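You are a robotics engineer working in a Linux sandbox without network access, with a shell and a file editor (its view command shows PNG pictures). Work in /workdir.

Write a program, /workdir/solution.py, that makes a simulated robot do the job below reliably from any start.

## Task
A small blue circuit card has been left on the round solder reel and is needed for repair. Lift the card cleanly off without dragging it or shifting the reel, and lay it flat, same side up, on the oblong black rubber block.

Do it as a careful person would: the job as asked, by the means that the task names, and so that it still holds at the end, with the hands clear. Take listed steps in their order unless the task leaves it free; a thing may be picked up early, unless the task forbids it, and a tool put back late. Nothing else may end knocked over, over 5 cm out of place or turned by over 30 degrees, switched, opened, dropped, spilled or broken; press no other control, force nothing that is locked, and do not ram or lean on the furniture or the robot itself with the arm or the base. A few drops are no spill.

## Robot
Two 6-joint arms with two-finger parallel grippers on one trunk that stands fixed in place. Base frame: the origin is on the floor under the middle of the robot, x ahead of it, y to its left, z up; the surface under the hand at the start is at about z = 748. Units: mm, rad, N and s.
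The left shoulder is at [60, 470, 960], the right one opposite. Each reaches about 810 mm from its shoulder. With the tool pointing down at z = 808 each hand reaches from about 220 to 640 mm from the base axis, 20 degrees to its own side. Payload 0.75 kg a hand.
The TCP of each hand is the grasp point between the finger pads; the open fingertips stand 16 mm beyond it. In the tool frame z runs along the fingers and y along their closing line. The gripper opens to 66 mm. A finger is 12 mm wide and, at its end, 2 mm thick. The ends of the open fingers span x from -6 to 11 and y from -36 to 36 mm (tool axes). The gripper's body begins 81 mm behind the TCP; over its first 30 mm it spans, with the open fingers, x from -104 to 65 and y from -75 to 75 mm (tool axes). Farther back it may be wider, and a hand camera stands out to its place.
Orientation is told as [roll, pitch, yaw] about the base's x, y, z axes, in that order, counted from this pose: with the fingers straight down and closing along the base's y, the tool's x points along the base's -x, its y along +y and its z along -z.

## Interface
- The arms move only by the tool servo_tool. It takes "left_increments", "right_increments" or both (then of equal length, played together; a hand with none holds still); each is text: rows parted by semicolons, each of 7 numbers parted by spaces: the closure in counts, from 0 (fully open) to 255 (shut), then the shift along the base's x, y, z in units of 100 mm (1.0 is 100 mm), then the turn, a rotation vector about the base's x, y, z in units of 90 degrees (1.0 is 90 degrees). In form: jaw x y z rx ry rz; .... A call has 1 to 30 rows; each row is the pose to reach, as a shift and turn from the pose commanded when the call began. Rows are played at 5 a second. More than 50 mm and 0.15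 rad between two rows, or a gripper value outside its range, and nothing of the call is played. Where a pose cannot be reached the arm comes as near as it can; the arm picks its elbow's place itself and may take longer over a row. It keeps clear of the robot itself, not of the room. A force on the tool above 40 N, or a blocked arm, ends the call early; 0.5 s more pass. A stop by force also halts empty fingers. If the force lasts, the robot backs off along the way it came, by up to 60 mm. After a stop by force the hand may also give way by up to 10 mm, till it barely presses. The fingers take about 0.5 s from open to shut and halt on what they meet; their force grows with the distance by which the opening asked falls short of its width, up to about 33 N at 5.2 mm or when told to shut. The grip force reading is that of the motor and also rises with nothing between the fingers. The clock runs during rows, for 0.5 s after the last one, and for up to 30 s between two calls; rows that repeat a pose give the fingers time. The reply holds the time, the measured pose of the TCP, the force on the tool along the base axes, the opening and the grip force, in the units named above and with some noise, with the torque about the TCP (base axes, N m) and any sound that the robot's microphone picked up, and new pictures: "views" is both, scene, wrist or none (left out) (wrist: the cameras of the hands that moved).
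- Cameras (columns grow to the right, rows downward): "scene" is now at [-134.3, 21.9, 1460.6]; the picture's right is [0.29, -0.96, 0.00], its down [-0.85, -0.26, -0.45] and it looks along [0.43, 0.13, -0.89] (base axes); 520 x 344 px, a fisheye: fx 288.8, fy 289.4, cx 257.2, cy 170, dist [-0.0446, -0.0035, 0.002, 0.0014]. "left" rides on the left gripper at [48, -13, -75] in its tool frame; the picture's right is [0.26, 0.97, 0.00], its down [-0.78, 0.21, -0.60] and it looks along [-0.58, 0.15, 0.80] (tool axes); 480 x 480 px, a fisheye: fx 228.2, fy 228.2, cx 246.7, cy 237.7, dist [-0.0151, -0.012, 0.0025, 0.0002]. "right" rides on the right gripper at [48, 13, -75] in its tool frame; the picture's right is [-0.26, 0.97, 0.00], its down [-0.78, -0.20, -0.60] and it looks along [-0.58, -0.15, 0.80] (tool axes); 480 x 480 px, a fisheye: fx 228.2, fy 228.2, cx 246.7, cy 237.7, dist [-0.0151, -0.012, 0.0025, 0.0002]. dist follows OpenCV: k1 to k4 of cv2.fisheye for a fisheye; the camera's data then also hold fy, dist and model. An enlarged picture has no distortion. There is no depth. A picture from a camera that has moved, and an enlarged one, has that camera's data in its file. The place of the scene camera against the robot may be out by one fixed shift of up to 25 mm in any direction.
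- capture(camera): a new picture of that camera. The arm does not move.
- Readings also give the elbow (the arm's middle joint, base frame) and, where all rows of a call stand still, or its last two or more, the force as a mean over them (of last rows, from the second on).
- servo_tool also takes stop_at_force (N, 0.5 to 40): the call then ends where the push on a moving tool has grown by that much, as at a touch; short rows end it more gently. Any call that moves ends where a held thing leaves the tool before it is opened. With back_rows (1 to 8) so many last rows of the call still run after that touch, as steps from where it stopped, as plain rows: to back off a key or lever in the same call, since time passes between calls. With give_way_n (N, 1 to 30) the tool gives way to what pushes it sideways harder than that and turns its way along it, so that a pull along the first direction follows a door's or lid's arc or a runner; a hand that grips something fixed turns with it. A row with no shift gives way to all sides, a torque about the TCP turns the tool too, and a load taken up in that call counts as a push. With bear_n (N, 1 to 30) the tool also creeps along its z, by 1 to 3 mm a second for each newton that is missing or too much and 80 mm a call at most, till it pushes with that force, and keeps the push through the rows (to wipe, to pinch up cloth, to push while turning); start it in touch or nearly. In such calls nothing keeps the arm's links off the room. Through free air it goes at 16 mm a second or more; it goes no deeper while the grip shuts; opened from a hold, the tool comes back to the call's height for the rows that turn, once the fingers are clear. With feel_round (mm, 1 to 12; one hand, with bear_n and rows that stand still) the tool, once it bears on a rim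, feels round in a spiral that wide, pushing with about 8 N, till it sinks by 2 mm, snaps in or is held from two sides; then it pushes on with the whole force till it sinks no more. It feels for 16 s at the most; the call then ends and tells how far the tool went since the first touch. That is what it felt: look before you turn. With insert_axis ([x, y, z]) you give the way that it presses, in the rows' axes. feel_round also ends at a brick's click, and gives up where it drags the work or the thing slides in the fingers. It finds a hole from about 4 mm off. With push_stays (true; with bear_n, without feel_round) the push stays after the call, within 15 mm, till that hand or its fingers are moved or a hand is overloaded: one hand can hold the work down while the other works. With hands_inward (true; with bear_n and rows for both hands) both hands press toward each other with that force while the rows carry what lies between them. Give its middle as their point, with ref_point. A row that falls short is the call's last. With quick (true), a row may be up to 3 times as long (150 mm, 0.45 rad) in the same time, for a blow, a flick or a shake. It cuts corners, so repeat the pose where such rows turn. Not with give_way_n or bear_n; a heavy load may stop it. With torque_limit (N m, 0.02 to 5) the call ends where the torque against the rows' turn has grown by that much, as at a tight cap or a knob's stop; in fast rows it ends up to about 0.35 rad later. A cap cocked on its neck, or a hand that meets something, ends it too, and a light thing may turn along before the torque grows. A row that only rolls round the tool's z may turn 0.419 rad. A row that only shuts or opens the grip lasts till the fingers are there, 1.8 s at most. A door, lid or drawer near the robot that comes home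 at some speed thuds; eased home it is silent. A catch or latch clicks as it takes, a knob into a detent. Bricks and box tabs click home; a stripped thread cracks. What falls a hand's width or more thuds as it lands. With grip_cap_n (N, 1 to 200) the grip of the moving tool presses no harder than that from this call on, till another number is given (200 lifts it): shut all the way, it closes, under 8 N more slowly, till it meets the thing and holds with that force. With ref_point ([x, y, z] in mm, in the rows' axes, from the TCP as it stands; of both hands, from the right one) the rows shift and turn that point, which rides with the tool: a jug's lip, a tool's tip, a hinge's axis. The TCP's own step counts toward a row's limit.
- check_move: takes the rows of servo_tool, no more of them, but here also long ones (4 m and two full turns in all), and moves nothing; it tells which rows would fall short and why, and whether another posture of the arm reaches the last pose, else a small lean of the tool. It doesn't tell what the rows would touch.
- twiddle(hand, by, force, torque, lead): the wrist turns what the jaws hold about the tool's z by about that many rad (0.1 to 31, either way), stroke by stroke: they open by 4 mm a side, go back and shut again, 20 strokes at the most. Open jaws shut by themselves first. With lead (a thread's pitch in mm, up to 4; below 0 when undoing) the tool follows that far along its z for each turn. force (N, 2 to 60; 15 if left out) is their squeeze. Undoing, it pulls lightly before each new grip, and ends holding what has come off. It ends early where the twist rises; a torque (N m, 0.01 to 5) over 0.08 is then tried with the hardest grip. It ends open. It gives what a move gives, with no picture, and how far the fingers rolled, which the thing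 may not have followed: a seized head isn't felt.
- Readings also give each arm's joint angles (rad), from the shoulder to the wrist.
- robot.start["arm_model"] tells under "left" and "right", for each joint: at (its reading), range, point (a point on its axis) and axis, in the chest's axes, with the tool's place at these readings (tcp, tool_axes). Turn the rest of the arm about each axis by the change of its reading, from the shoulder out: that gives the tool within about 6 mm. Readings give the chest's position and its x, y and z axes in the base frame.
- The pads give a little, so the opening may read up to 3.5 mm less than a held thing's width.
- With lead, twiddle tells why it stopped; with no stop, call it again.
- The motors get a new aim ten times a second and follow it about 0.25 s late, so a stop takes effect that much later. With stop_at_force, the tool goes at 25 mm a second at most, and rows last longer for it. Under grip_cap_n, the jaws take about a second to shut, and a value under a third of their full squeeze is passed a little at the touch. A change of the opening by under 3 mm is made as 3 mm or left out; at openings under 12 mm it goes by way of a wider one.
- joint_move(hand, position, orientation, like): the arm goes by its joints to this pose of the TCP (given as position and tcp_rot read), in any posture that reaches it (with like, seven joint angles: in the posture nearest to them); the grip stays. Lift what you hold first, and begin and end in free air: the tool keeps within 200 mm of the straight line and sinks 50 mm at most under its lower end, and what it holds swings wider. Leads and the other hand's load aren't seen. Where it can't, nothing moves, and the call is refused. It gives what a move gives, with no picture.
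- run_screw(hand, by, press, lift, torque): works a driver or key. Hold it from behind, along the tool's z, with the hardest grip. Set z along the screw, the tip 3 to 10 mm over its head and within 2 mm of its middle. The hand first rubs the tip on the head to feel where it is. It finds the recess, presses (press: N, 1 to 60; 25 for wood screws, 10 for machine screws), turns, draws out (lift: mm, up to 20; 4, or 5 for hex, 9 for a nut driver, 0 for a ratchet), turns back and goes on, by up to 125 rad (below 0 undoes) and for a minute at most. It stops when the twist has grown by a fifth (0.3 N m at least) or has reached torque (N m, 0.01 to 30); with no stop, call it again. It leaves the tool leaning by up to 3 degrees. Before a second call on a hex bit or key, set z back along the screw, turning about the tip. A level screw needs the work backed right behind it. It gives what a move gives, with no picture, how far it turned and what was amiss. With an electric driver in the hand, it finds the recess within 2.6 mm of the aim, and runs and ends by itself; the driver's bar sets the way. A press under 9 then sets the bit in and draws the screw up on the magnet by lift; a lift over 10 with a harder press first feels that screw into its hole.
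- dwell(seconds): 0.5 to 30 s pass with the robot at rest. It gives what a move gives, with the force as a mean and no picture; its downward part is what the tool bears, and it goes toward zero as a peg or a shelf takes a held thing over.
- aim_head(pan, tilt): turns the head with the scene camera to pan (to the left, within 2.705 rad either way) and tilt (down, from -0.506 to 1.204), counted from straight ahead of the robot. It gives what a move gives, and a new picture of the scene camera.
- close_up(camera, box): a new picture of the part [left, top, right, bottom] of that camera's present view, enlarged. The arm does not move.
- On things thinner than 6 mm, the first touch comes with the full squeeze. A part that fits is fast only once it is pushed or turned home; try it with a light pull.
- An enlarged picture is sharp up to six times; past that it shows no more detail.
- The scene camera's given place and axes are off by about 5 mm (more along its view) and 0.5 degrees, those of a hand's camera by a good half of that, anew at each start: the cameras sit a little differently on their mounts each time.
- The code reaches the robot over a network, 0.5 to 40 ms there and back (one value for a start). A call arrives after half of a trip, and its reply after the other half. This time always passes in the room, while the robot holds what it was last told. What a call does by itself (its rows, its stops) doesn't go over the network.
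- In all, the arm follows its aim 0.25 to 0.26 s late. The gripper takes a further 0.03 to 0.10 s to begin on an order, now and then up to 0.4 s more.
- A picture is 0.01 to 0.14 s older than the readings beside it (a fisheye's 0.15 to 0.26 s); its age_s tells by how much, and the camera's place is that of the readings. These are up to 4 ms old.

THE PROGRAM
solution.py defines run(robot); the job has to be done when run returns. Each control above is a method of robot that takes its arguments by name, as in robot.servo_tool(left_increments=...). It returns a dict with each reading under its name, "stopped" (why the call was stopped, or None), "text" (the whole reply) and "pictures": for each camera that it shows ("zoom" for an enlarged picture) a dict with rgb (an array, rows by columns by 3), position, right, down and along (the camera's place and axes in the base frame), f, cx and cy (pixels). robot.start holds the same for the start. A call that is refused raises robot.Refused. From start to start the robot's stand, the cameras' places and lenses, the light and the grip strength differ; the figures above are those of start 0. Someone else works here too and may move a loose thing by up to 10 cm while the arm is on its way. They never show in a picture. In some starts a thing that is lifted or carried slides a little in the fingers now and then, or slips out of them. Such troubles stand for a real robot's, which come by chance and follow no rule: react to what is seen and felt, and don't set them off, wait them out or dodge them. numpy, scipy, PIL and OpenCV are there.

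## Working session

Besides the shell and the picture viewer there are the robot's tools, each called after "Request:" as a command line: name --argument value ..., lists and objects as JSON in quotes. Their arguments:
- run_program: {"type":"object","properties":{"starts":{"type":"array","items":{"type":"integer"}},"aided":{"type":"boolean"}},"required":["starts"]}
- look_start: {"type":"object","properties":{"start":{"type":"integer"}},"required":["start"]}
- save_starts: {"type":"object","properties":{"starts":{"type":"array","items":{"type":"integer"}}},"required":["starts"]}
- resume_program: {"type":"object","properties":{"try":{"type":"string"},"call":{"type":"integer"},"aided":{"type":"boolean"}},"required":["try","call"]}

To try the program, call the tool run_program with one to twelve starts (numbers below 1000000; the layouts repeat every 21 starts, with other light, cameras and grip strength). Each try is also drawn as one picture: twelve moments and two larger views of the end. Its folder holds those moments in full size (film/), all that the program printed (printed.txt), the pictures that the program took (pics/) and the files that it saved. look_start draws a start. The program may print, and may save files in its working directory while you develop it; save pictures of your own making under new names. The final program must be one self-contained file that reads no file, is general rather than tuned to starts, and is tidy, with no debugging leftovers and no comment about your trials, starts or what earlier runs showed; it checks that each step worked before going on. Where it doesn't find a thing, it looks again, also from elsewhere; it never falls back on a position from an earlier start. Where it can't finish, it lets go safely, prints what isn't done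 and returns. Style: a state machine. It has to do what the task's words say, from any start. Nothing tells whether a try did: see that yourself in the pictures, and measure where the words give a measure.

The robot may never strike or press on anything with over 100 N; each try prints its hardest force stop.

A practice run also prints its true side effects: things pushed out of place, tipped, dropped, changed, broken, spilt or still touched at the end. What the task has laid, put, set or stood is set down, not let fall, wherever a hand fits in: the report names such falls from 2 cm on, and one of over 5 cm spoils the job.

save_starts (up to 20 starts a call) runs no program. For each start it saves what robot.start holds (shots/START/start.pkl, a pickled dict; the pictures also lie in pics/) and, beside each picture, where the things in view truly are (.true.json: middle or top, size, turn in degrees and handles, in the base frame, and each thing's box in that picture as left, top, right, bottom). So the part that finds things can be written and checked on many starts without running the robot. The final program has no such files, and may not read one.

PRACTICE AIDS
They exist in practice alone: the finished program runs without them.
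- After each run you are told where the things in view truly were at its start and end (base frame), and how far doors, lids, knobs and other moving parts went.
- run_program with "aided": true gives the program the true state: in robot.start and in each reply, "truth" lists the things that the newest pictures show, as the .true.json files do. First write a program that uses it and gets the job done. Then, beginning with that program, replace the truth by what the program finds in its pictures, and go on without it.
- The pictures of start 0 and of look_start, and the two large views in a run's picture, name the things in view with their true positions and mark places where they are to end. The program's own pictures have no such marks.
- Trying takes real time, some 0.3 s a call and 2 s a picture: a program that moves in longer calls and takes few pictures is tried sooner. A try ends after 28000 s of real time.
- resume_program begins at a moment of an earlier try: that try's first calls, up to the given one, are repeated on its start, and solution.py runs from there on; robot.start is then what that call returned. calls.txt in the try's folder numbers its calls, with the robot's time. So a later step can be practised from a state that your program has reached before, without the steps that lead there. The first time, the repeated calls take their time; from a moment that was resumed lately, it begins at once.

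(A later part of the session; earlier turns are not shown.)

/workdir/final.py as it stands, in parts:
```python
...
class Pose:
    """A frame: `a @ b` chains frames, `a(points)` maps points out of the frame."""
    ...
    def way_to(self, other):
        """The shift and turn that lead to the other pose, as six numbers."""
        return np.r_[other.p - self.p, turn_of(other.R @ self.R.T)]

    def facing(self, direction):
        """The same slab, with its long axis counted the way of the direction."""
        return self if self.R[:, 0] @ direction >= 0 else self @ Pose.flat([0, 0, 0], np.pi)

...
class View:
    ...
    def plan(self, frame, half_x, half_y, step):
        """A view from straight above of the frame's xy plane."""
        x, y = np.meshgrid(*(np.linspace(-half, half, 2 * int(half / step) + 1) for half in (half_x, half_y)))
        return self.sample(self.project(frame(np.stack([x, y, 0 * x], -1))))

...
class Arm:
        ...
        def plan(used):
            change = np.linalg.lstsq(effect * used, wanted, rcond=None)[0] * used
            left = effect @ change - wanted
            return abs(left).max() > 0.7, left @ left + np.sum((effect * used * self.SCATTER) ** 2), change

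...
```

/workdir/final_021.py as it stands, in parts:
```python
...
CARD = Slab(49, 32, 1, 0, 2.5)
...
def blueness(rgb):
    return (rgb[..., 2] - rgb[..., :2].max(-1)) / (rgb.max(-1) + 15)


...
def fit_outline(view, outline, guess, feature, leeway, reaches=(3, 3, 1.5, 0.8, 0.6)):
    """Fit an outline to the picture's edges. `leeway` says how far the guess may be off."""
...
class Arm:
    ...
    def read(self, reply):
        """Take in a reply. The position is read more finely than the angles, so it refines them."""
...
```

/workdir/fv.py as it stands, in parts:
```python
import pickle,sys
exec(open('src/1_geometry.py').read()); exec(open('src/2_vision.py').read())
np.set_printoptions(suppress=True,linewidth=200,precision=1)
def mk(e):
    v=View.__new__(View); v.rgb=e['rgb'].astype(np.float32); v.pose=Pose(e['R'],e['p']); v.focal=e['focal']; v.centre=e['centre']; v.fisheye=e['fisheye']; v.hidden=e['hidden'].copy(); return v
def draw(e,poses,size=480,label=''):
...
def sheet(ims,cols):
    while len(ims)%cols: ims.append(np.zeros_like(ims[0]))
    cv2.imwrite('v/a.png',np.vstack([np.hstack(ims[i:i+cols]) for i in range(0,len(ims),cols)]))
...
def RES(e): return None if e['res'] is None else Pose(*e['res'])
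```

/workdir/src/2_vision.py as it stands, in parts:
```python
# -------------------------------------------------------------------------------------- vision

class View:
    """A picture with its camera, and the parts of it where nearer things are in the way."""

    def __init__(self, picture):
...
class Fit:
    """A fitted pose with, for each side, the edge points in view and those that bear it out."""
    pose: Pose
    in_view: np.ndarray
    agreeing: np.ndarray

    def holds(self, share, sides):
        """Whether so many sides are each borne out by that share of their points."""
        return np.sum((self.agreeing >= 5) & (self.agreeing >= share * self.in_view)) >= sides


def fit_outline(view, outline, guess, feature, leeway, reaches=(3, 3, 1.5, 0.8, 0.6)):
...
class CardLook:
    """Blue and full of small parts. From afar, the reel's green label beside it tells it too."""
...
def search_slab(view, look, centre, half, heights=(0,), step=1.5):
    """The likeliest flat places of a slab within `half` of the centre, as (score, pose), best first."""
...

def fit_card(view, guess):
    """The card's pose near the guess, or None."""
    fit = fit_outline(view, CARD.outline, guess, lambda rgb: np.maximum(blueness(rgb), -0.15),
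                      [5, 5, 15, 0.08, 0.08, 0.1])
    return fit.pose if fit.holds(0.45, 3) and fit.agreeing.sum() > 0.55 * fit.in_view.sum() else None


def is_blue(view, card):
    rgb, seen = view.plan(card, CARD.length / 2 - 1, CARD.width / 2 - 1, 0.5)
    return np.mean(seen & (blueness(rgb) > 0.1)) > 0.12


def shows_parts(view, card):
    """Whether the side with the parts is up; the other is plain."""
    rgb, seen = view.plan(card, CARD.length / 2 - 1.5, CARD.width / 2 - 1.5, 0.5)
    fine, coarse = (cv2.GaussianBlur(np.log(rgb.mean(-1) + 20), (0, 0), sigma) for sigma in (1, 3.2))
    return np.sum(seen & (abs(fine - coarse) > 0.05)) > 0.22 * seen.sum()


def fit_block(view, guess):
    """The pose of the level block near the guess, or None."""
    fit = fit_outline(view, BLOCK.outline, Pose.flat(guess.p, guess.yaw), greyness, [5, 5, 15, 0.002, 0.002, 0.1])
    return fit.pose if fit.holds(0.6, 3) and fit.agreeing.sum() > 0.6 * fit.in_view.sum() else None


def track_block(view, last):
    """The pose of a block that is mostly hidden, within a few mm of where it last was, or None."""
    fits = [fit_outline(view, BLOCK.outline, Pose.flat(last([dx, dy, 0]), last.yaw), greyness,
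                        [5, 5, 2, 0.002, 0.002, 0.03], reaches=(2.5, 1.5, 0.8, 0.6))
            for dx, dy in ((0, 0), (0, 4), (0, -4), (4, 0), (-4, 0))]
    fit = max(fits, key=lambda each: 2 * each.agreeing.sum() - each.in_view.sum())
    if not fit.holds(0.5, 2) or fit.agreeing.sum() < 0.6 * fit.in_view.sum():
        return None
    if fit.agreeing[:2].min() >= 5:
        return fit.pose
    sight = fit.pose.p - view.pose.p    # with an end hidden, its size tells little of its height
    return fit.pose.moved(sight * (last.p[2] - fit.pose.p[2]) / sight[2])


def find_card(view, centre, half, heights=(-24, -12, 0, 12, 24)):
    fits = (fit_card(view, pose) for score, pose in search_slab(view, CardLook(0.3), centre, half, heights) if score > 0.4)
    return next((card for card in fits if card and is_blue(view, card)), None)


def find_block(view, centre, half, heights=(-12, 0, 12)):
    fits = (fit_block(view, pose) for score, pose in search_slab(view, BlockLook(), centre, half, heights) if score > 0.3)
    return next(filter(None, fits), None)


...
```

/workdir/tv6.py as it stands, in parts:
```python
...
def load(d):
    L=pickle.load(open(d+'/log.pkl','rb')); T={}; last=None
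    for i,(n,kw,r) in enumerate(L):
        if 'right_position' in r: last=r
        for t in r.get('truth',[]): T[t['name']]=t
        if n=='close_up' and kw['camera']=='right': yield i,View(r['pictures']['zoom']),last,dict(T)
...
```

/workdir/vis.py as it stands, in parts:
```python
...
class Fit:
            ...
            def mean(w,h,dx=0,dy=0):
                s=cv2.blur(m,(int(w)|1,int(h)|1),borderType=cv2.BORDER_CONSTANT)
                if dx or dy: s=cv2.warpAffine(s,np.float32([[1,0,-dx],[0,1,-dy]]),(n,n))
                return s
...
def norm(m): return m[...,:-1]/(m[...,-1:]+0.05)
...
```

View /workdir/v/a.png

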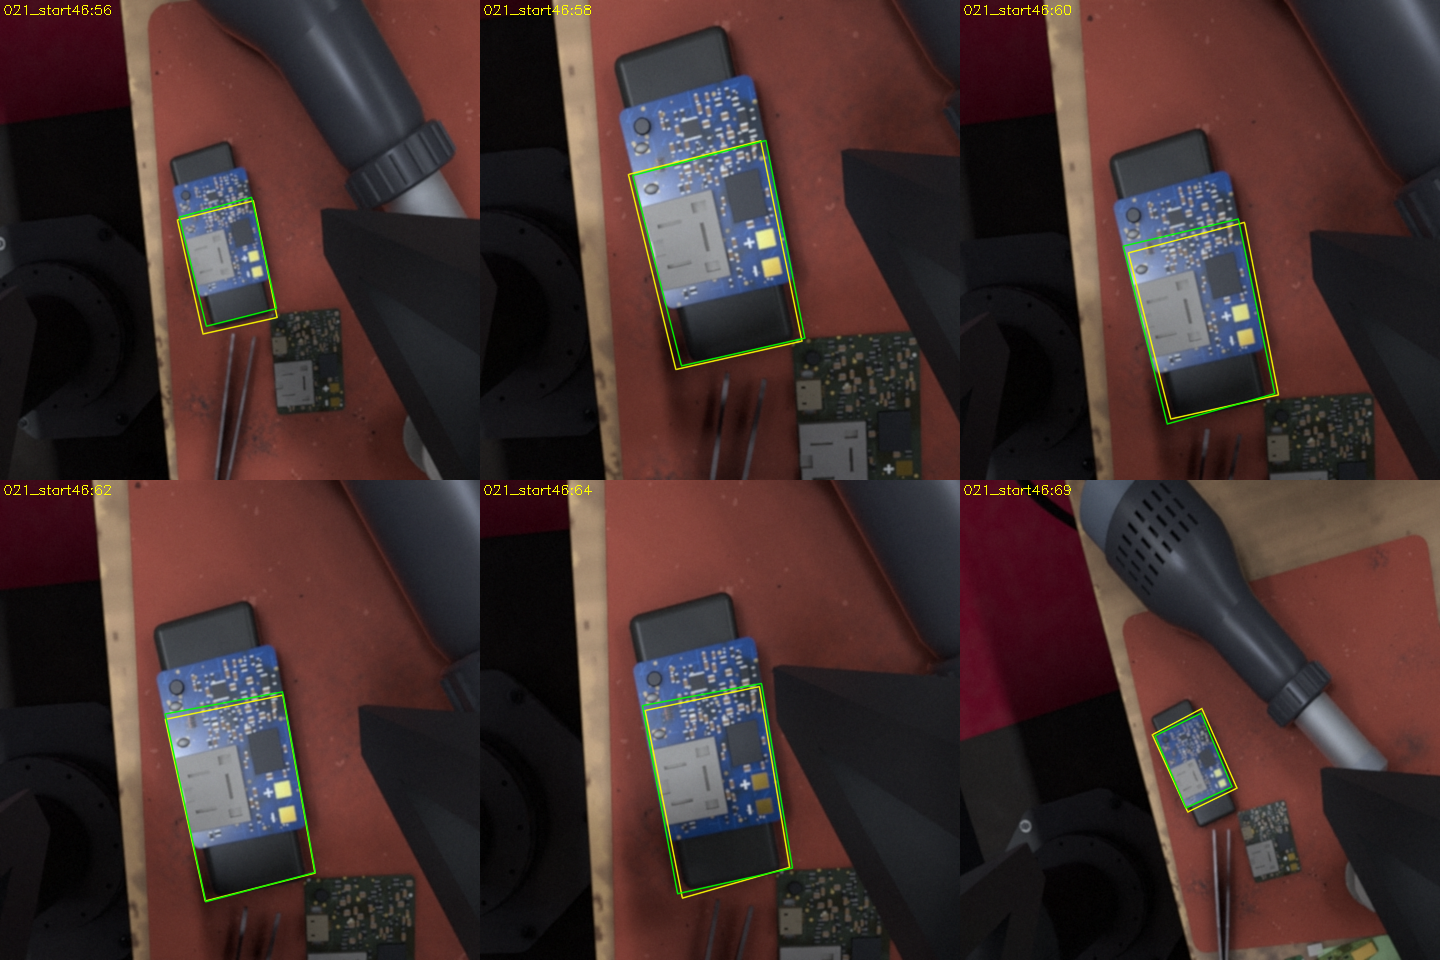

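```bash
cd /workdir && cat > rep20.py <<'E'
import pickle,glob,inspect,numpy as np,multiprocessing as mp,io,contextlib,builtins
def collect(d):
    G={}
    exec(open('final_021.py').read()+open('src/debug.py').read()+open('src/exp3.py').read(),G)
    L=pickle.load(open('runs/'+d+'/log.pkl','rb')); out=[]
    class End(BaseException): pass
    class R:
        class Refused(Exception): pass
        start=L[0][2]; i=0
        def __getattr__(s,name):
            def call(**kw):
                s.i+=1
                if s.i>=len(L) or L[s.i][0]!=name: raise End
                return L[s.i][2]
            return call
    r=R(); f=G['fit_card']
    def g(view,guess):
        res=f(view,guess); st=[x.function for x in inspect.stack()[1:9]]
        out.append(dict(run=d,i=r.i,rgb=view.rgb.astype(np.uint8),R=view.pose.R,p=view.pose.p,focal=view.focal,centre=view.centre,fisheye=view.fisheye,hidden=view.hidden.copy(),gR=guess.R,gp=guess.p,res=None if res is None else (res.R,res.p),stack=st,truth=dict(G['TRUTH'].get('blue spare phone board',{}))))
        return res
    G['fit_card']=g; G['open']=lambda p,m: builtins.open('/dev/null',m)
    try: G['run'](r)
    except End: pass
    return out,r.i,len(L)
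if __name__=='__main__':
    ds=[d[5:] for d in sorted(glob.glob('runs/020_*'))]
    with mp.Pool(2) as P: res=P.map(collect,ds)
    for d,(o,i,n) in zip(ds,res): print(d,len(o),i,n)
    pickle.dump([x for o,_,_ in res for x in o],open('fits020.pkl','wb'))
E
time python3 rep20.py | tail -12; python3 - <<'E'
exec(open('fv.py').read())
feat=lambda rgb: np.maximum(blueness(rgb), -0.15)
for name in ('fits021.pkl','fits020.pkl'):
    F=pickle.load(open(name,'rb')); q=[]
    for e in F:
        fit=fit_outline(mk(e),CARD.outline,G(e),feat,[5,5,15,.08,.08,.1])
        e['share']=fit.agreeing.sum()/max(fit.in_view.sum(),1); e['sides']=(fit.agreeing,fit.in_view); q.append(e['share'])
    print(name,len(F),np.histogram(q,np.arange(0,1.01,.05))[0])
    for e in F:
        if e['share']<0.75 and name=='fits021.pkl': print(e['run'][4:],e['i'],[s for s in e['stack'] if s not in('<genexpr>','g')][:2],'%.2f'%e['share'],e['sides'][0].astype(int),e['sides'][1].astype(int),'ok' if e['res'] else '-')
E
```

```text
020_start0 106 276 277
020_start1 162 330 331
020_start3 60 179 180
020_start4 83 230 231
020_start6 127 349 350
020_start7 66 177 178
fits021.pkl 313 [  0   1   3   2   1   1   1   0   9   3   0   4   9   8   2  10  77  31  38 113]
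start41 6 ['find_card', 'find_card'] 0.41 [ 6  2 26 26] [28 28 45 45] -
start41 6 ['find_card', 'find_card'] 0.12 [6 3 1 8] [28 28 45 45] -
start41 6 ['find_card', 'find_card'] 0.08 [2 3 6 1] [28 28 45 45] -
start41 8 ['find_card', 'find_card'] 0.24 [20  5  7  3] [28 28 45 45] -
start41 8 ['find_card', 'find_card'] 0.25 [ 3 28  5  1] [28 28 45 45] -
start41 8 ['find_card', 'find_card'] 0.16 [ 0 21  1  2] [28 28 45 45] -
start41 10 ['find_card', 'find_card'] 0.42 [ 6  2 25 28] [28 28 45 45] -
start41 10 ['find_card', 'find_card'] 0.15 [ 6  3  2 11] [28 28 45 45] -
start41 10 ['find_card', 'find_card'] 0.12 [2 4 8 3] [28 28 45 45] -
start41 12 ['find_card', 'find_card'] 0.56 [28  2 30 22] [28 28 45 45] ok
start41 14 ['see_card', 'measure'] 0.63 [28  1 36 27] [28 28 45 45] ok
start41 30 ['see_card', 'measure'] 0.59 [ 1 28 13 44] [28 28 45 45] -
start42 8 ['see_card', 'measure'] 0.45 [ 0  7 23 36] [28 28 45 45] -
start43 8 ['see_card', 'measure'] 0.14 [ 0  2  0 18] [28 28 45 45] -
start43 11 ['see_card', 'measure'] 0.42 [22 22  0 18] [28 28 45 45] -
start43 16 ['see_card', 'line_up'] 0.40 [19 22  0 18] [28 28 45 45] -
start44 8 ['see_card', 'measure'] 0.42 [23 23  0 15] [28 28 45 45] -
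start45 8 ['see_card', 'measure'] 0.32 [21 21  5  0] [28 28 45 45] -
start46 56 ['see_card', 'measure'] 0.68 [ 8 25 33 33] [28 28 45 45] ok
start46 58 ['see_card', 'measure'] 0.61 [ 3 24 31 31] [28 28 45 45] ok
start46 60 ['verify', 'run'] 0.60 [ 6 17 32 33] [28 28 45 45] ok
start46 62 ['verify', 'run'] 0.64 [ 9 18 32 34] [28 28 45 45] ok
start46 64 ['verify', 'run'] 0.66 [ 9 22 32 33] [28 28 45 45] ok
start46 71 ['see_card', 'measure'] 0.68 [ 8 25 33 33] [28 28 45 45] ok
start46 73 ['see_card', 'measure'] 0.64 [ 7 23 31 33] [28 28 45 45] ok
start46 82 ['see_card', 'measure'] 0.64 [ 3 24 33 33] [28 28 45 45] ok
start46 84 ['see_card', 'measure'] 0.62 [ 6 23 29 33] [28 28 45 45] ok
start46 93 ['see_card', 'measure'] 0.68 [ 8 25 33 33] [28 28 45 45] ok
start46 95 ['see_card', 'measure'] 0.60 [ 9 13 32 33] [28 28 45 45] ok
start46 97 ['see_card', 'measure'] 0.62 [ 7 18 32 34] [28 28 45 45] ok
start46 106 ['see_card', 'measure'] 0.67 [ 7 25 33 33] [28 28 45 45] ok
start46 108 ['see_card', 'measure'] 0.64 [ 7 22 31 33] [28 28 45 45] ok
start46 117 ['see_card', 'measure'] 0.66 [ 5 25 33 33] [28 28 45 45] ok
start46 119 ['see_card', 'measure'] 0.58 [ 8 12 32 33] [28 28 45 45] -
start47 61 ['find_card', 'find_card'] 0.67 [15 28 12 43] [28 28 45 45] ok
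start47 63 ['see_card', 'measure'] 0.70 [20 25 12 45] [28 28 45 45] ok
start47 65 ['see_card', 'measure'] 0.71 [23 26 11 44] [28 28 45 45] ok
start47 67 ['see_card', 'measure'] 0.42 [15 26  7 14] [28 28 45 45] -
start47 67 ['find_card', 'see_card'] 0.71 [17 25 18 43] [28 28 45 45] ok
start49 8 ['see_card', 'measure'] 0.41 [22 23  0 15] [28 28 45 45] -
start49 11 ['see_card', 'measure'] 0.40 [22 22  0 15] [28 28 45 45] -
start49 39 ['see_card', 'measure'] 0.47 [ 5  0 29 35] [28 28 45 45] -
start50 8 ['see_card', 'measure'] 0.41 [22 22  0 16] [28 28 45 45] -
start51 8 ['see_card', 'measure'] 0.45 [ 0  7 27 32] [28 28 45 45] -
fits020.pkl 604 [  0   1   6   4   3   4   2  13  31  10   0   2   1   1   2  35 182 110  89 108]
real	1m22.379s
user	2m38.572s
sys	0m3.770s
```

```bash
cd /workdir && python3 - <<'E'
exec(open('fv.py').read())
F=pickle.load(open('fits021.pkl','rb'))
pick=[('41',6),('41',8),('41',12),('41',14),('41',30),('47',61),('47',65),('47',67),('49',39)]
ims=[]
for s,i in pick:
    e=[e for e in F if e['run']=='021_start'+s and e['i']==i][0]; ims.append(draw(e,[G(e),RES(e)],440))
sheet(ims,3)
E
cut -c1-200 runs/021_start41/trace.txt | grep -v "nudge\|level" | head -60
```

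```text
SURVEY
   2 t=3.1 swing [ 385.4 -150.4 1106.0] sag [ -1 -27  -2   1   0   1]
  -> FIND_CARD card - block [349.6  80.6 765.0] y102.0 s0.0 q [0.78, 0.44, 0.79, -0.0, 1.96, 0.77] op 66.0 0.0 | 
FIND_CARD
   5 t=6.9 swing [445.2 -47.6 988.7] sag [  0 -27  -2   0  -1   3]
   7 t=9.0 swing [386.1 -37.3 990.2] sag [  0 -27  -1   1  -2   3]
   9 t=11.4 swing [463.9 -29.3 986.5] sag [  0 -24  -6   1  -1   3]
  -> FIND_CARD card - block [349.6  80.6 765.0] y102.0 s0.0 q [0.72, 0.71, 0.8, 0.33, 1.36, 2.27] op 66.0 0.0 | 
FIND_CARD
   11 t=13.6 swing [412.2 -46.2 989.1] sag [  0 -27  -5   2  -1   2]
  -> MEASURE card [ 484.8 -105.5  759.9] y38.9 s52.2 block [349.6  80.6 765.0] y102.0 s0.0 q [0.77, 0.48, 1.19, 0.33, 1.18, 2.26] op 66.0 0.0 | 
MEASURE
   13 t=16.7 want [0.0 0.0 0.0] got [-0.8 -0.4  0.3] dq [0 0 0 0 0 0] err [ 0  2 -2  0 -2  0] sag [  0 -25  -5   2  -1   2] op 66.0
   15 t=18.9 want [0.0 0.0 0.0] got [-0.0 -0.2  0.4] dq [0 0 0 0 0 0] err [ 0  0  1  0 -2 -1] sag [  0 -25  -5   2  -2   2] op 66.0
      calibrated False [-0.2  0.4 -0.1]
   17 t=25.2 want [-110.8 -222.4 -192.4] got [-108.3 -221.4 -190.8] dq [  -74  -338  1368  -156 -1175   708] err [   5    2    7 -175   -5  172] sag [  2 -24  -3 -51  -3  54] op 66.0
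      calibrated False [ 0.1  0.4 -0.3]
   19 t=27.5 want [0.0 0.0 0.0] got [-0.9  0.0 -0.1] dq [0 0 0 0 0 0] err [ 0  1  1 -9 -7  5] sag [  2 -23  -3 -54  -5  55] op 66.0
      calibrated False [-0.4  0.6 -0.2]
  -> RECOVER card [ 485.6 -107.4  755.9] y39.7 s52.6 block [349.6  80.6 765.0] y102.0 s0.0 q [0.69, 0.13, 2.55, 0.36, 0.02, 2.79] op 66.0 0.1 | 
RECOVER
   21 t=28.8 jaws 66 moved [0.2 0.1 0.2] dq [0 0 0 0 0 0] op 66.0 
   22 t=31.5 want [-0.0 -0.0 40.0] got [ 3.6 -0.2 45.4] dq [   0 -156  -24 -319  179  319] err [ 12  15   2 -35   0  48] sag [  7 -13  -2 -64  -5  70] op 66.0
   23 t=32.5 jaws 66 moved [ 0.1  0.0 -0.0] dq [0 0 0 0 0 1] op 66.0 
  -> FIND_CARD card [ 485.6 -107.4  755.9] y39.7 s52.6 block [349.6  80.6 765.0] y102.0 s0.0 q [0.68, -0.04, 2.52, 0.08, 0.2, 3.06] op 66.0 0.0 | 
FIND_CARD
   24 t=35.1 swing [470.1 -53.0 974.7] sag [  5 -26  -5 -46  -3  50]
  -> MEASURE card [425.0 -29.9 777.5] y85.4 s3.4 block [349.6  80.6 765.0] y102.0 s0.0 q [0.7, 0.66, 0.91, 0.28, 1.31, 2.29] op 66.0 0.1 | 
MEASURE
   26 t=38.8 want [-44.2  36.2 -82.9] got [-41.5  32.5 -87.7] dq [  96  -11  315   59 -360    3] err [ -5  -3  -4  47   8 -50] sag [  3 -28  -6 -32  -1  35] op 66.0
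   28 t=41.5 want [  0.3   5.2 -53.3] got [  2.3   1.6 -54.2] dq [  -8   89   35   87 -111 -117] err [  0   1   1  30  -5 -28] sag [  3 -28  -6 -23  -2  27] op 66.0
      calibrated True [-3.4  3.0  5.9]
  -> APPROACH card [433.8 -23.1 775.0] y85.9 s0.0 block [337.3  76.4 747.3] y97.2 s0.0 q [0.8, 0.74, 1.26, 0.35, 0.84, 2.26] op 66.0 0.1 | 
APPROACH
   33 t=45.4 jaws 42 moved [1.3 0.7 0.8] dq [-1  0 -1  2 -6  0] op 42.0 
   34 t=47.8 want [ -0.5  11.8 -18.0] got [  1.8   9.6 -19.9] dq [  23  143 -242  -84  218  100] err [ -2  -2   1  25   2 -27] sag [  2 -29  -6 -16  -2  19] op 42.0
   36 t=50.2 want [ -0.7   0.8 -11.2] got [  0.7  -0.5 -11.2] dq [  1  24  -8   4  -7 -13] err [ -1   1  -1  14   1 -17] sag [  2 -28  -6 -11  -1  13] op 42.0
   38 t=52.3 want [-1.0  1.1  0.3] got [0.3 0.1 0.4] dq [  0   0   0   9   0 -14] err [  0   0   2  11  -2 -14] sag [  1 -29  -5  -8  -2   9] op 42.0
   40 t=54.3 want [-1.6  0.7  0.2] got [-0.9  0.1  0.3] dq [  0   0   0   9   4 -13] err [ 0  1  0  6  0 -6] sag [  1 -28  -5  -6  -2   7] op 42.0
   43 t=57.0 want [ -1.1   0.3 -10.5] got [ -0.4  -1.1 -10.5] dq [  0   0  41  15 -59 -18] err [ 1  3 -5  6  3 -7] sag [  2 -26  -7  -4  -1   5] op 42.0
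   45 t=59.0 want [-0.9  1.0  0.3] got [-0.6  0.9  0.2] dq [  0   0   0   8   0 -13] err [-1  0  1  4  0 -6] sag [  1 -26  -7  -3  -1   4] op 42.0
  -> GRIP card [435.4 -24.3 775.8] y85.7 s0.0 block [337.3  76.4 747.3] y97.2 s0.0 q [0.82, 0.91, 1.05, 0.24, 0.98, 2.36] op 42.0 0.1 | 
     cornerB in card [17.4 -0.1 -4.9] lean 20.0 yaxis [-0.4  0.6] card in block [-112.2  -84.8   28.4]
GRIP
   47 t=60.3 jaws 36 moved [0.0 0.5 0.2] dq [ 0  0 -1  1 -1  0] op 35.0 
   48 t=61.8 jaws 0 moved [ 0.3 -0.3  0.0] dq [ 0 -1  2 -1 -2 -3] op 31.4 
  -> LIFT card [435.5 -24.8 775.6] y84.7 s0.4 block [337.3  76.4 747.3] y97.2 s0.0 q [0.82, 0.91, 1.06, 0.24, 0.98, 2.36] op 31.4 9.1 | 
     cornerB in card [18.1 -0.1 -4.4] lean 20.4 yaxis [0.8 0.9] card in block [-112.7  -84.8   28.3]
LIFT
   50 t=64.2 want [ 1.9  2.0 10.0] got [0.8 0.4 5.0] dq [  0 -17   0   0   0   0] err [ 0 -8  0  2 -2  0] sag [  1 -32  -7  -3  -1   4] op 31.4
   STOPPED servo_tool stopped in row 8 (right hand): the held thing left the tool; the commanded pose is now the measured one
RECOVER
   52 t=67.9 jaws 42 moved [0.0 0.0 0.0] dq [0 0 0 0 0 0] op 41.6 
   53 t=70.6 want [-0.0 -0.0 40.0] got [ 0.9  0.4 44.1] dq [  0 -54 -35 -12  87  23] err [ 1  5  4  0 -4 -2] sag [  2 -28  -5  -3  -3   3] op 41.6
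   54 t=71.8 jaws 66 moved [-0.2  0.1  0.2] dq [ 0 -1  1  2 -1  0] op 65.6 
  -> FIND_CARD card [436.8 -24.7 791.5] y84.7 s0.4 block [337.3  76.4 747.3] y97.2 s0.0 q [0.82, 0.82, 1.01, 0.22, 1.1, 2.39] op 65.6 0.0 | 
FIND_CARD
   55 t=72.8 swing [413.3 -30.8 996.9] sag [  1 -26  -5  -1  -2   1]
  -> MEASURE card [432.2 -24.7 782.7] y85.2 s2.0 block [337.3  76.4 747.3] y97.2 s0.0 q [0.79, 0.57, 0.99, 0.29, 1.34, 2.34] op 65.6 0.1 | 
MEASURE
```

View /workdir/v/a.png

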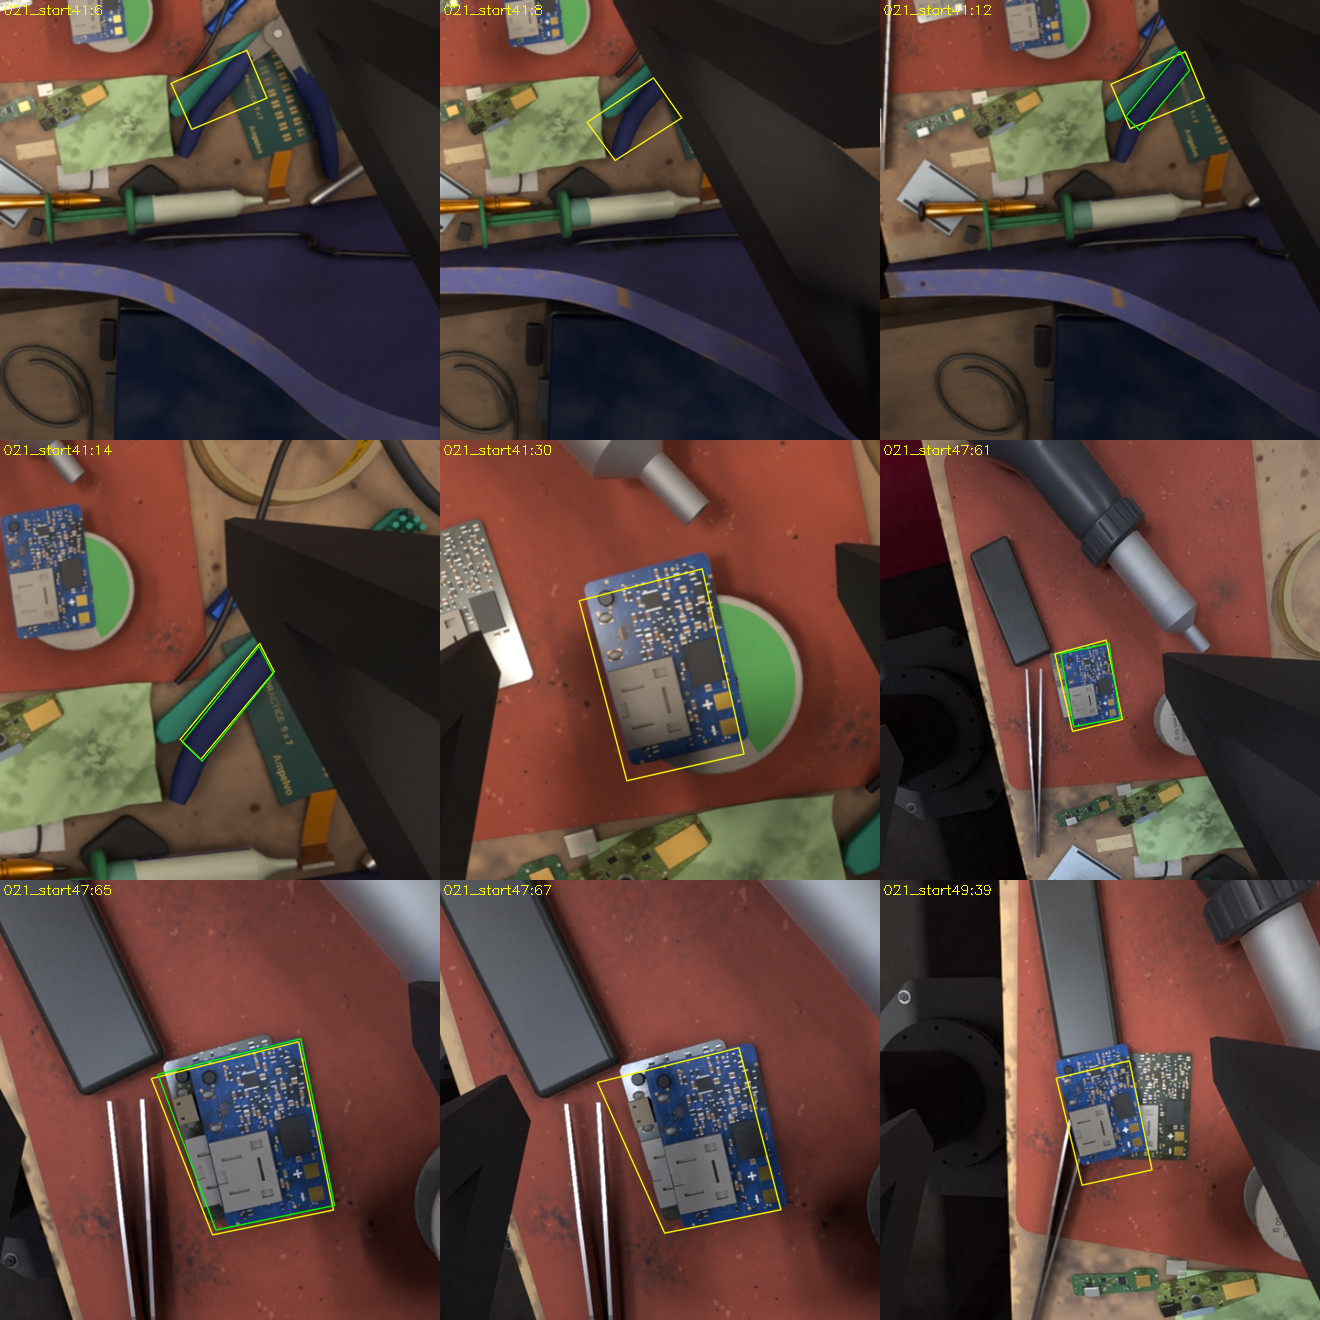

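```bash
cd /workdir && cat > ev.py <<'E'
exec(open('fv.py').read())
import collections
def face(view,card):
    rgb,seen=view.plan(card,23,14.5,0.5); L=np.log(rgb.mean(-1)+20)
    return (cv2.GaussianBlur(L,(0,0),1)-cv2.GaussianBlur(L,(0,0),4)),seen
def ncc(a,b):
    best=-1
    for (A,s) in (a,(a[0][::-1,::-1],a[1][::-1,::-1])):
        m=s&b[1]
        if m.sum()>100: best=max(best,np.corrcoef(A[m],b[0][m])[0,1])
    return best
def groups():
    out=[]
    for name in ('fits021.pkl','fits020.pkl'):
        F=pickle.load(open(name,'rb')); by=collections.OrderedDict(); tpl={}
        for e in F: by.setdefault((e['run'],e['i']),[]).append(e)
        for (run,i),es in by.items():
            if run not in tpl and 'line_up' in es[0]['stack'] and es[-1]['res']: tpl[run]=face(mk(es[-1]),RES(es[-1]))
        for (run,i),es in by.items():
            st=[s for s in es[0]['stack'] if s not in('<genexpr>','g')]
            out.append(dict(es[0],old=RES(es[-1]),tpl=tpl[run],kind='far' if st[0]=='find_card' else 'held' if st[0]=='see_held' else 'near',st=st[:2]))
    return out
if __name__=='__main__':
    Gs=groups(); pickle.dump([dict(g,old=None if g['old'] is None else (g['old'].R,g['old'].p)) for g in Gs],open('groups.pkl','wb'))
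    for kind in ('far','near','held'):
        q=[(ncc(face(mk(g),g['old']),g['tpl']) if g['old'] else -1) for g in Gs if g['kind']==kind]
        print(kind,len(q),'none',sum(x==-1 for x in q),np.histogram(q,np.arange(-.1,1.01,.1))[0])
    for g in Gs:
        n=ncc(face(mk(g),g['old']),g['tpl']) if g['old'] else -1
        if n<0.5 and g['run']!='021_start46': print(g['run'],g['i'],g['kind'],g['st'],'%.2f'%n,'' if not g['old'] else '%.0f'%np.degrees(g['old'].slope),g.get('truth',{}).get('tilt'))
E
python3 ev.py
```

```text
far 79 none 5 [ 1  2  1  0  4  3 19 32 11  1  0]
near 589 none 0 [  3  15   5   3  36  67  67 106 160 101  25]
held 155 none 0 [ 0  0  0 13 18 21 28 25 35 15  0]
021_start41 6 far ['find_card', 'find_card'] -1.00  None
021_start41 8 far ['find_card', 'find_card'] -1.00  None
021_start41 10 far ['find_card', 'find_card'] -1.00  None
021_start41 12 far ['find_card', 'find_card'] 0.04 52 None
021_start41 14 near ['see_card', 'measure'] -0.18 53 None
021_start41 25 far ['find_card', 'find_card'] 0.43 3 None
021_start43 26 near ['see_card', 'grip'] 0.49 1 None
021_start43 30 held ['see_held', 'lift'] 0.48 2 None
021_start43 38 held ['see_held', 'see_block_below'] 0.46 1 None
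021_start43 40 held ['see_held', 'see_block_below'] 0.46 1 None
021_start43 42 held ['see_held', 'see_block_below'] 0.42 1 None
021_start43 44 held ['see_held', 'see_block_below'] 0.40 1 None
021_start47 63 near ['see_card', 'measure'] -0.02 28 None
021_start47 65 near ['see_card', 'measure'] 0.01 27 None
021_start47 67 near ['see_card', 'measure'] 0.15 20 None
021_start47 76 near ['see_card', 'line_up'] 0.50 6 None
021_start47 77 near ['see_card', 'line_up'] 0.49 6 None
021_start47 79 near ['see_card', 'line_up'] 0.45 6 None
021_start47 81 near ['see_card', 'line_up'] 0.43 6 None
021_start47 84 near ['see_card', 'grip'] 0.44 3 None
021_start47 87 held ['see_held', 'lift'] 0.45 3 None
021_start47 89 held ['see_held', 'find_block'] 0.33 0 None
021_start47 93 held ['see_held', 'see_block_below'] 0.25 0 None
021_start47 95 held ['see_held', 'see_block_below'] 0.25 1 None
021_start47 97 held ['see_held', 'see_block_below'] 0.28 1 None
021_start47 99 held ['see_held', 'see_block_below'] 0.29 1 None
021_start47 101 held ['see_held', 'see_block_below'] 0.21 1 None
021_start47 106 near ['verify', 'run'] 0.19 1 None
021_start49 70 held ['see_held', 'see_block_below'] 0.49 1 None
021_start49 72 held ['see_held', 'see_block_below'] 0.48 0 None
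021_start51 35 held ['see_held', 'see_block_below'] 0.49 0 None
021_start51 37 held ['see_held', 'see_block_below'] 0.43 0 None
021_start51 39 held ['see_held', 'see_block_below'] 0.43 0 None
021_start51 41 held ['see_held', 'see_block_below'] 0.46 1 None
021_start51 43 held ['see_held', 'see_block_below'] 0.47 1 None
020_start0 6 far ['find_card', 'find_card'] -1.00  0
020_start0 8 far ['find_card', 'find_card'] -0.02 19 0
020_start0 10 far ['find_card', 'find_card'] -1.00  0
020_start0 64 near ['see_card', 'line_up'] 0.50 1 1
020_start0 68 near ['see_card', 'line_up'] 0.48 1 1
020_start0 109 held ['see_held', 'run'] 0.40 1 0
020_start0 128 near ['see_card', 'line_up'] 0.50 1 0
020_start0 131 near ['see_card', 'line_up'] 0.42 0 0
020_start0 133 near ['see_card', 'line_up'] 0.42 0 0
020_start0 136 near ['see_card', 'grip'] 0.36 0 0
020_start0 139 held ['see_held', 'lift'] 0.36 1 0
020_start0 143 held ['see_held', 'run'] 0.36 0 1
020_start0 160 near ['see_card', 'line_up'] 0.50 1 0
020_start0 161 near ['see_card', 'line_up'] 0.49 1 0
020_start0 163 near ['see_card', 'line_up'] 0.44 1 0
020_start0 166 near ['see_card', 'grip'] 0.46 2 2
020_start0 169 held ['see_held', 'lift'] 0.44 2 2
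020_start1 144 far ['find_card', 'find_card'] 0.38 17 0
020_start1 148 near ['see_card', 'measure'] 0.47 10 0
020_start1 150 near ['see_card', 'measure'] 0.44 10 0
020_start1 156 near ['see_card', 'line_up'] 0.30 12 0
020_start1 160 near ['see_card', 'line_up'] 0.45 1 0
020_start1 162 near ['see_card', 'line_up'] 0.34 11 0
020_start1 164 near ['see_card', 'line_up'] 0.48 0 0
020_start1 166 near ['see_card', 'line_up'] 0.32 1 0
020_start1 168 near ['see_card', 'line_up'] 0.36 11 0
020_start1 170 near ['see_card', 'line_up'] 0.48 0 0
020_start1 172 near ['see_card', 'line_up'] 0.32 1 0
020_start1 174 near ['see_card', 'line_up'] 0.39 10 0
020_start1 176 near ['see_card', 'line_up'] 0.48 0 0
020_start1 178 near ['see_card', 'line_up'] 0.31 0 0
020_start1 184 far ['find_card', 'find_card'] 0.40 16 0
020_start1 188 near ['see_card', 'measure'] 0.46 10 0
020_start1 190 near ['see_card', 'measure'] 0.45 10 0
020_start1 196 near ['see_card', 'line_up'] 0.31 12 0
020_start1 200 near ['see_card', 'line_up'] 0.47 1 0
020_start1 204 near ['see_card', 'line_up'] 0.36 11 0
020_start1 206 near ['see_card', 'line_up'] 0.47 0 0
020_start1 208 near ['see_card', 'line_up'] 0.30 1 0
020_start1 210 near ['see_card', 'line_up'] 0.39 10 0
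020_start1 212 near ['see_card', 'line_up'] 0.46 0 0
020_start1 214 near ['see_card', 'line_up'] 0.31 1 0
020_start1 216 near ['see_card', 'line_up'] 0.37 10 0
020_start1 218 near ['see_card', 'line_up'] 0.49 0 0
020_start1 224 far ['find_card', 'find_card'] 0.37 17 0
020_start1 228 near ['see_card', 'measure'] 0.43 10 0
020_start1 230 near ['see_card', 'measure'] 0.43 10 0
020_start1 236 near ['see_card', 'line_up'] 0.33 12 0
020_start1 240 near ['see_card', 'line_up'] 0.44 1 0
020_start1 242 near ['see_card', 'line_up'] 0.33 11 0
020_start1 244 near ['see_card', 'line_up'] 0.47 0 0
020_start1 246 near ['see_card', 'line_up'] 0.29 1 0
020_start1 248 near ['see_card', 'line_up'] 0.39 10 0
020_start1 250 near ['see_card', 'line_up'] 0.48 0 0
020_start1 252 near ['see_card', 'line_up'] 0.31 1 0
020_start1 254 near ['see_card', 'line_up'] 0.38 10 0
020_start1 256 near ['see_card', 'line_up'] 0.47 0 0
020_start1 258 near ['see_card', 'line_up'] 0.33 1 0
020_start1 264 far ['find_card', 'find_card'] 0.35 17 0
020_start1 268 near ['see_card', 'measure'] 0.41 11 0
020_start1 270 near ['see_card', 'measure'] 0.43 10 0
020_start1 276 near ['see_card', 'line_up'] 0.33 12 0
020_start1 283 near ['see_card', 'line_up'] 0.37 10 0
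020_start1 285 near ['see_card', 'line_up'] 0.48 1 0
020_start1 287 near ['see_card', 'line_up'] 0.47 1 0
020_start3 71 held ['see_held', 'run'] 0.31 0 1
020_start3 78 far ['find_card', 'find_card'] 0.47 2 5
020_start3 82 near ['see_card', 'measure'] 0.44 5 5
020_start3 87 near ['see_card', 'line_up'] 0.42 6 5
020_start3 89 near ['see_card', 'line_up'] 0.44 6 5
020_start3 90 near ['see_card', 'line_up'] 0.44 6 5
020_start3 92 near ['see_card', 'line_up'] 0.41 6 5
020_start3 94 near ['see_card', 'line_up'] 0.49 5 5
020_start3 104 held ['see_held', 'run'] 0.45 0 1
020_start3 127 near ['see_card', 'line_up'] 0.48 9 8
020_start3 137 held ['see_held', 'run'] 0.26 0 0
020_start3 144 far ['find_card', 'find_card'] 0.43 1 1
020_start3 152 near ['see_card', 'line_up'] 0.39 1 1
020_start3 154 near ['see_card', 'line_up'] 0.31 2 1
020_start3 155 near ['see_card', 'line_up'] 0.31 1 1
020_start3 157 near ['see_card', 'line_up'] 0.32 1 1
020_start3 160 near ['see_card', 'grip'] 0.27 1 1
020_start3 163 held ['see_held', 'lift'] 0.29 2 2
020_start3 167 held ['see_held', 'run'] 0.23 12 1
020_start3 174 far ['find_card', 'find_card'] 0.10 2 178
020_start3 176 near ['see_card', 'measure'] 0.17 24 178
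020_start3 178 near ['see_card', 'measure'] 0.11 4 178
020_start4 55 near ['see_card', 'line_up'] 0.48 1 0
020_start4 60 near ['see_card', 'line_up'] 0.48 1 0
020_start4 65 near ['see_card', 'grip'] 0.48 1 1
020_start4 68 held ['see_held', 'lift'] 0.49 1 0
020_start4 72 held ['see_held', 'run'] 0.49 0 1
020_start4 92 near ['see_card', 'line_up'] 0.50 1 0
020_start6 56 near ['see_card', 'line_up'] 0.43 2 1
020_start6 57 near ['see_card', 'line_up'] 0.43 2 1
020_start6 59 near ['see_card', 'line_up'] 0.45 1 1
020_start6 61 near ['see_card', 'line_up'] 0.44 1 1
020_start6 64 near ['see_card', 'grip'] 0.42 2 2
020_start6 67 held ['see_held', 'lift'] 0.42 2 2
020_start6 71 held ['see_held', 'run'] 0.35 0 1
020_start6 86 near ['see_card', 'line_up'] 0.39 1 0
020_start6 88 near ['see_card', 'line_up'] 0.39 1 0
020_start6 89 near ['see_card', 'line_up'] 0.39 1 0
020_start6 91 near ['see_card', 'line_up'] 0.41 1 0
020_start6 94 near ['see_card', 'grip'] 0.33 1 0
020_start6 97 held ['see_held', 'lift'] 0.32 1 0
020_start6 101 held ['see_held', 'run'] 0.39 1 1
020_start6 117 near ['see_card', 'line_up'] 0.45 1 0
020_start6 119 near ['see_card', 'line_up'] 0.44 1 0
020_start6 120 near ['see_card', 'line_up'] 0.44 1 0
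020_start6 122 near ['see_card', 'line_up'] 0.47 0 0
020_start6 125 near ['see_card', 'grip'] 0.38 1 0
020_start6 128 held ['see_held', 'lift'] 0.38 1 0
020_start6 132 held ['see_held', 'run'] 0.45 1 1
020_start6 230 near ['see_card', 'line_up'] 0.46 3 2
020_start6 232 near ['see_card', 'line_up'] 0.45 2 2
020_start6 233 near ['see_card', 'line_up'] 0.45 3 2
020_start6 235 near ['see_card', 'line_up'] 0.46 3 2
020_start6 237 near ['see_card', 'line_up'] 0.47 3 2
020_start6 241 near ['see_card', 'grip'] 0.44 2 1
020_start6 244 held ['see_held', 'lift'] 0.42 3 1
020_start6 248 held ['see_held', 'run'] 0.33 2 1
020_start7 172 far ['find_card', 'find_card'] 0.06 1 178
020_start7 174 near ['see_card', 'measure'] 0.04 2 178
020_start7 176 near ['see_card', 'measure'] 0.02 2 178
```

```bash
cd /workdir && cp -r src src_v3 && python3 - <<'E'
import re
p='src/2_vision.py'; s=open(p).read()
s=s.replace('''    agreeing: np.ndarray

    def holds(self, share, sides):''','''    agreeing: np.ndarray

    @property
    def share(self):
        return self.agreeing.sum() / max(self.in_view.sum(), 1)

    def holds(self, share, sides):''')
a=s.index('def fit_card(view, guess):'); b=s.index('def is_blue(')
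s=s[:a]+'''def fit_card(view, guess):
    """The fit of the card near the guess. It is tried at the guess's slope first, lest a wrong edge tip it."""
    def fit(start, tipping, reaches):
        return fit_outline(view, CARD.outline, start, lambda rgb: np.maximum(blueness(rgb), -0.15),
                           [5, 5, 15, tipping, tipping, 0.1], reaches)

    steady = fit(fit(guess, 0.002, (3, 3, 1.5)).pose, 0.08, (1.2, 0.8, 0.6))
    if steady.share > CLEAR_SHARE:
        return steady
    free = fit(guess, 0.08, (3, 3, 1.5, 0.8, 0.6))
    return free if free.share > steady.share + 0.1 else steady


'''+s[b:]
a=s.index('def is_blue('); b=s.index('def shows_parts(')
s=s[:a]+'''def is_card(view, fit):
    """Whether the fit is borne out, lies about level and is blue inside."""
    rgb, seen = view.plan(fit.pose, CARD.length / 2 - 1, CARD.width / 2 - 1, 0.5)
    return (fit.holds(0.45, 3) and fit.share > 0.6 and fit.pose.slope < np.radians(35)
            and np.sum(seen & (blueness(rgb) > 0.1)) > 0.12 * seen.sum())


'''+s[b:]
s=s.replace("fit.holds(0.6, 3) and fit.agreeing.sum() > 0.6 * fit.in_view.sum() else","fit.holds(0.6, 3) and fit.share > 0.6 else")
s=s.replace("if not fit.holds(0.5, 2) or fit.agreeing.sum() < 0.6 * fit.in_view.sum():","if not fit.holds(0.5, 2) or fit.share < 0.6:")
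a=s.index('def find_card('); b=s.index('def find_block(')
s=s[:a]+'''def find_card(view, centre, half, last=None):
    """The card's pose, or None. Unless it shows clearly near its last pose, it is sought round the centre."""
    fits = [fit_card(view, last)] if last else []
    if not last or fits[0].share < CLEAR_SHARE:
        places = search_slab(view, CardLook(0.3), centre, half, (-24, -12, 0, 12, 24))
        fits += [fit_card(view, place) for score, place in places if score > 0.4]
    best = max((fit for fit in fits if is_card(view, fit)), key=lambda fit: fit.share, default=None)
    return best and best.pose


'''+s[b:]
s=s.replace('''# -------------------------------------------------------------------------------------- vision
''','''# -------------------------------------------------------------------------------------- vision

CLEAR_SHARE = 0.75    # of an outline's points on an edge, for a fit beyond doubt

''')
open(p,'w').write(s)
E
cat > ev2.py <<'E'
exec(open('ev.py').read().split("def groups")[0])
import multiprocessing as mp,time
Gs=pickle.load(open('groups.pkl','rb'))
def one(k):
    g=Gs[k]; v=mk(g); t=time.time()
    c=find_card(v,G(g).p,120) if g['kind']=='far' else find_card(v,G(g).p,50,G(g))
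    return None if c is None else (c.R,c.p), time.time()-t, None if c is None else fit_card(v,c).share
if __name__=='__main__':
    with mp.Pool(2) as P: res=P.map(one,range(len(Gs)),8)
    pickle.dump(res,open('res2.pkl','wb')); last=None; diffs=[]
    for k,(g,(c,t,sh)) in enumerate(zip(Gs,res)):
        old=g['old'] and Pose(*g['old']); c=c and Pose(*c)
        if old and c:
            w=old.way_to(c.facing(old.R[:,0])); d=(np.linalg.norm(w[:3]),np.degrees(np.linalg.norm(w[3:])))
            diffs.append(d)
            if d[0]<(3 if g['kind']=='far' else 1.2) and d[1]<(4 if g['kind']=='far' else 2.5): continue
        if not old and not c: continue
        n=[ncc(face(mk(g),x),g['tpl']) if x else -1 for x in (old,c)]
        if g['run']=='020_start1' and g['i']>180: continue
        print(k,g['run'],g['i'],g['kind'],'ncc %.2f -> %.2f'%tuple(n),'slope',*['%.0f'%np.degrees(x.slope) if x else '-' for x in (old,c)],g.get('truth',{}).get('tilt'),'share',sh and round(sh,2),'t%.1f'%t)
    print(np.percentile(diffs,[50,90],axis=0).round(3).tolist(), np.mean([r[1] for r in res]))
E
time python3 ev2.py
```

```text
19 021_start41 12 far ncc 0.04 -> -1.00 slope 52 - None share None t1.1
20 021_start41 14 near ncc -0.18 -> -1.00 slope 53 - None share None t0.4
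98 021_start44 37 held ncc 0.53 -> 0.65 slope 3 0 None share 0.92 t0.0
140 021_start46 56 near ncc 0.12 -> 0.62 slope 5 1 None share 0.99 t0.4
141 021_start46 58 near ncc -0.01 -> 0.60 slope 5 1 None share 0.99 t0.4
142 021_start46 60 near ncc 0.02 -> 0.60 slope 17 2 None share 0.99 t0.4
143 021_start46 62 near ncc 0.02 -> 0.59 slope 21 2 None share 0.99 t0.4
144 021_start46 64 near ncc 0.10 -> 0.08 slope 16 33 None share 0.7 t0.4
146 021_start46 71 near ncc 0.09 -> 0.61 slope 13 1 None share 1.0 t0.4
147 021_start46 73 near ncc 0.03 -> 0.60 slope 19 2 None share 1.0 t0.4
149 021_start46 82 near ncc 0.10 -> 0.61 slope 13 1 None share 1.0 t0.4
150 021_start46 84 near ncc 0.02 -> 0.59 slope 20 2 None share 1.0 t0.4
152 021_start46 93 near ncc 0.09 -> 0.63 slope 14 1 None share 1.0 t0.4
153 021_start46 95 near ncc 0.01 -> 0.58 slope 21 1 None share 1.0 t0.4
154 021_start46 97 near ncc -0.01 -> 0.52 slope 24 2 None share 1.0 t0.4
156 021_start46 106 near ncc 0.09 -> 0.61 slope 12 1 None share 1.0 t0.4
157 021_start46 108 near ncc 0.02 -> 0.59 slope 20 2 None share 1.0 t0.4
159 021_start46 117 near ncc 0.10 -> 0.62 slope 13 1 None share 0.99 t0.4
198 021_start47 63 near ncc -0.02 -> 0.80 slope 28 3 None share 0.8 t0.0
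200 021_start47 67 near ncc 0.15 -> -0.05 slope 20 26 None share 0.71 t0.4
228 021_start48 37 held ncc 0.56 -> 0.67 slope 3 0 None share 0.9 t0.0
229 021_start48 39 held ncc 0.84 -> 0.69 slope 2 2 None share 0.91 t0.0
294 020_start0 8 far ncc -0.02 -> -1.00 slope 19 - 0 share None t1.1
433 020_start1 144 far ncc 0.38 -> 0.74 slope 17 2 0 share 0.8 t1.0
435 020_start1 148 near ncc 0.47 -> 0.87 slope 10 0 0 share 0.81 t0.0
437 020_start1 152 near ncc 0.89 -> 0.33 slope 1 12 0 share 0.85 t0.0
438 020_start1 156 near ncc 0.30 -> 0.58 slope 12 0 0 share 0.84 t0.0
441 020_start1 162 near ncc 0.34 -> 0.58 slope 11 0 0 share 0.88 t0.0
444 020_start1 168 near ncc 0.36 -> 0.61 slope 11 0 0 share 0.84 t0.0
447 020_start1 174 near ncc 0.39 -> 0.67 slope 10 0 0 share 0.86 t0.0
565 020_start3 167 held ncc 0.23 -> 0.42 slope 12 0 1 share 0.81 t0.0
567 020_start3 176 near ncc 0.17 -> 0.15 slope 24 2 178 share 0.99 t0.3
615 020_start4 144 far ncc 0.52 -> -1.00 slope 1 - 0 share None t1.0
732 020_start6 257 near ncc 0.65 -> 0.75 slope 7 1 0 share 0.76 t0.3
740 020_start6 281 near ncc 0.63 -> 0.73 slope 7 2 0 share 0.82 t0.0
[[0.001, 0.007], [0.036, 0.137]] 0.166222756862061
real	1m21.524s
user	2m37.805s
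sys	0m1.793s
```

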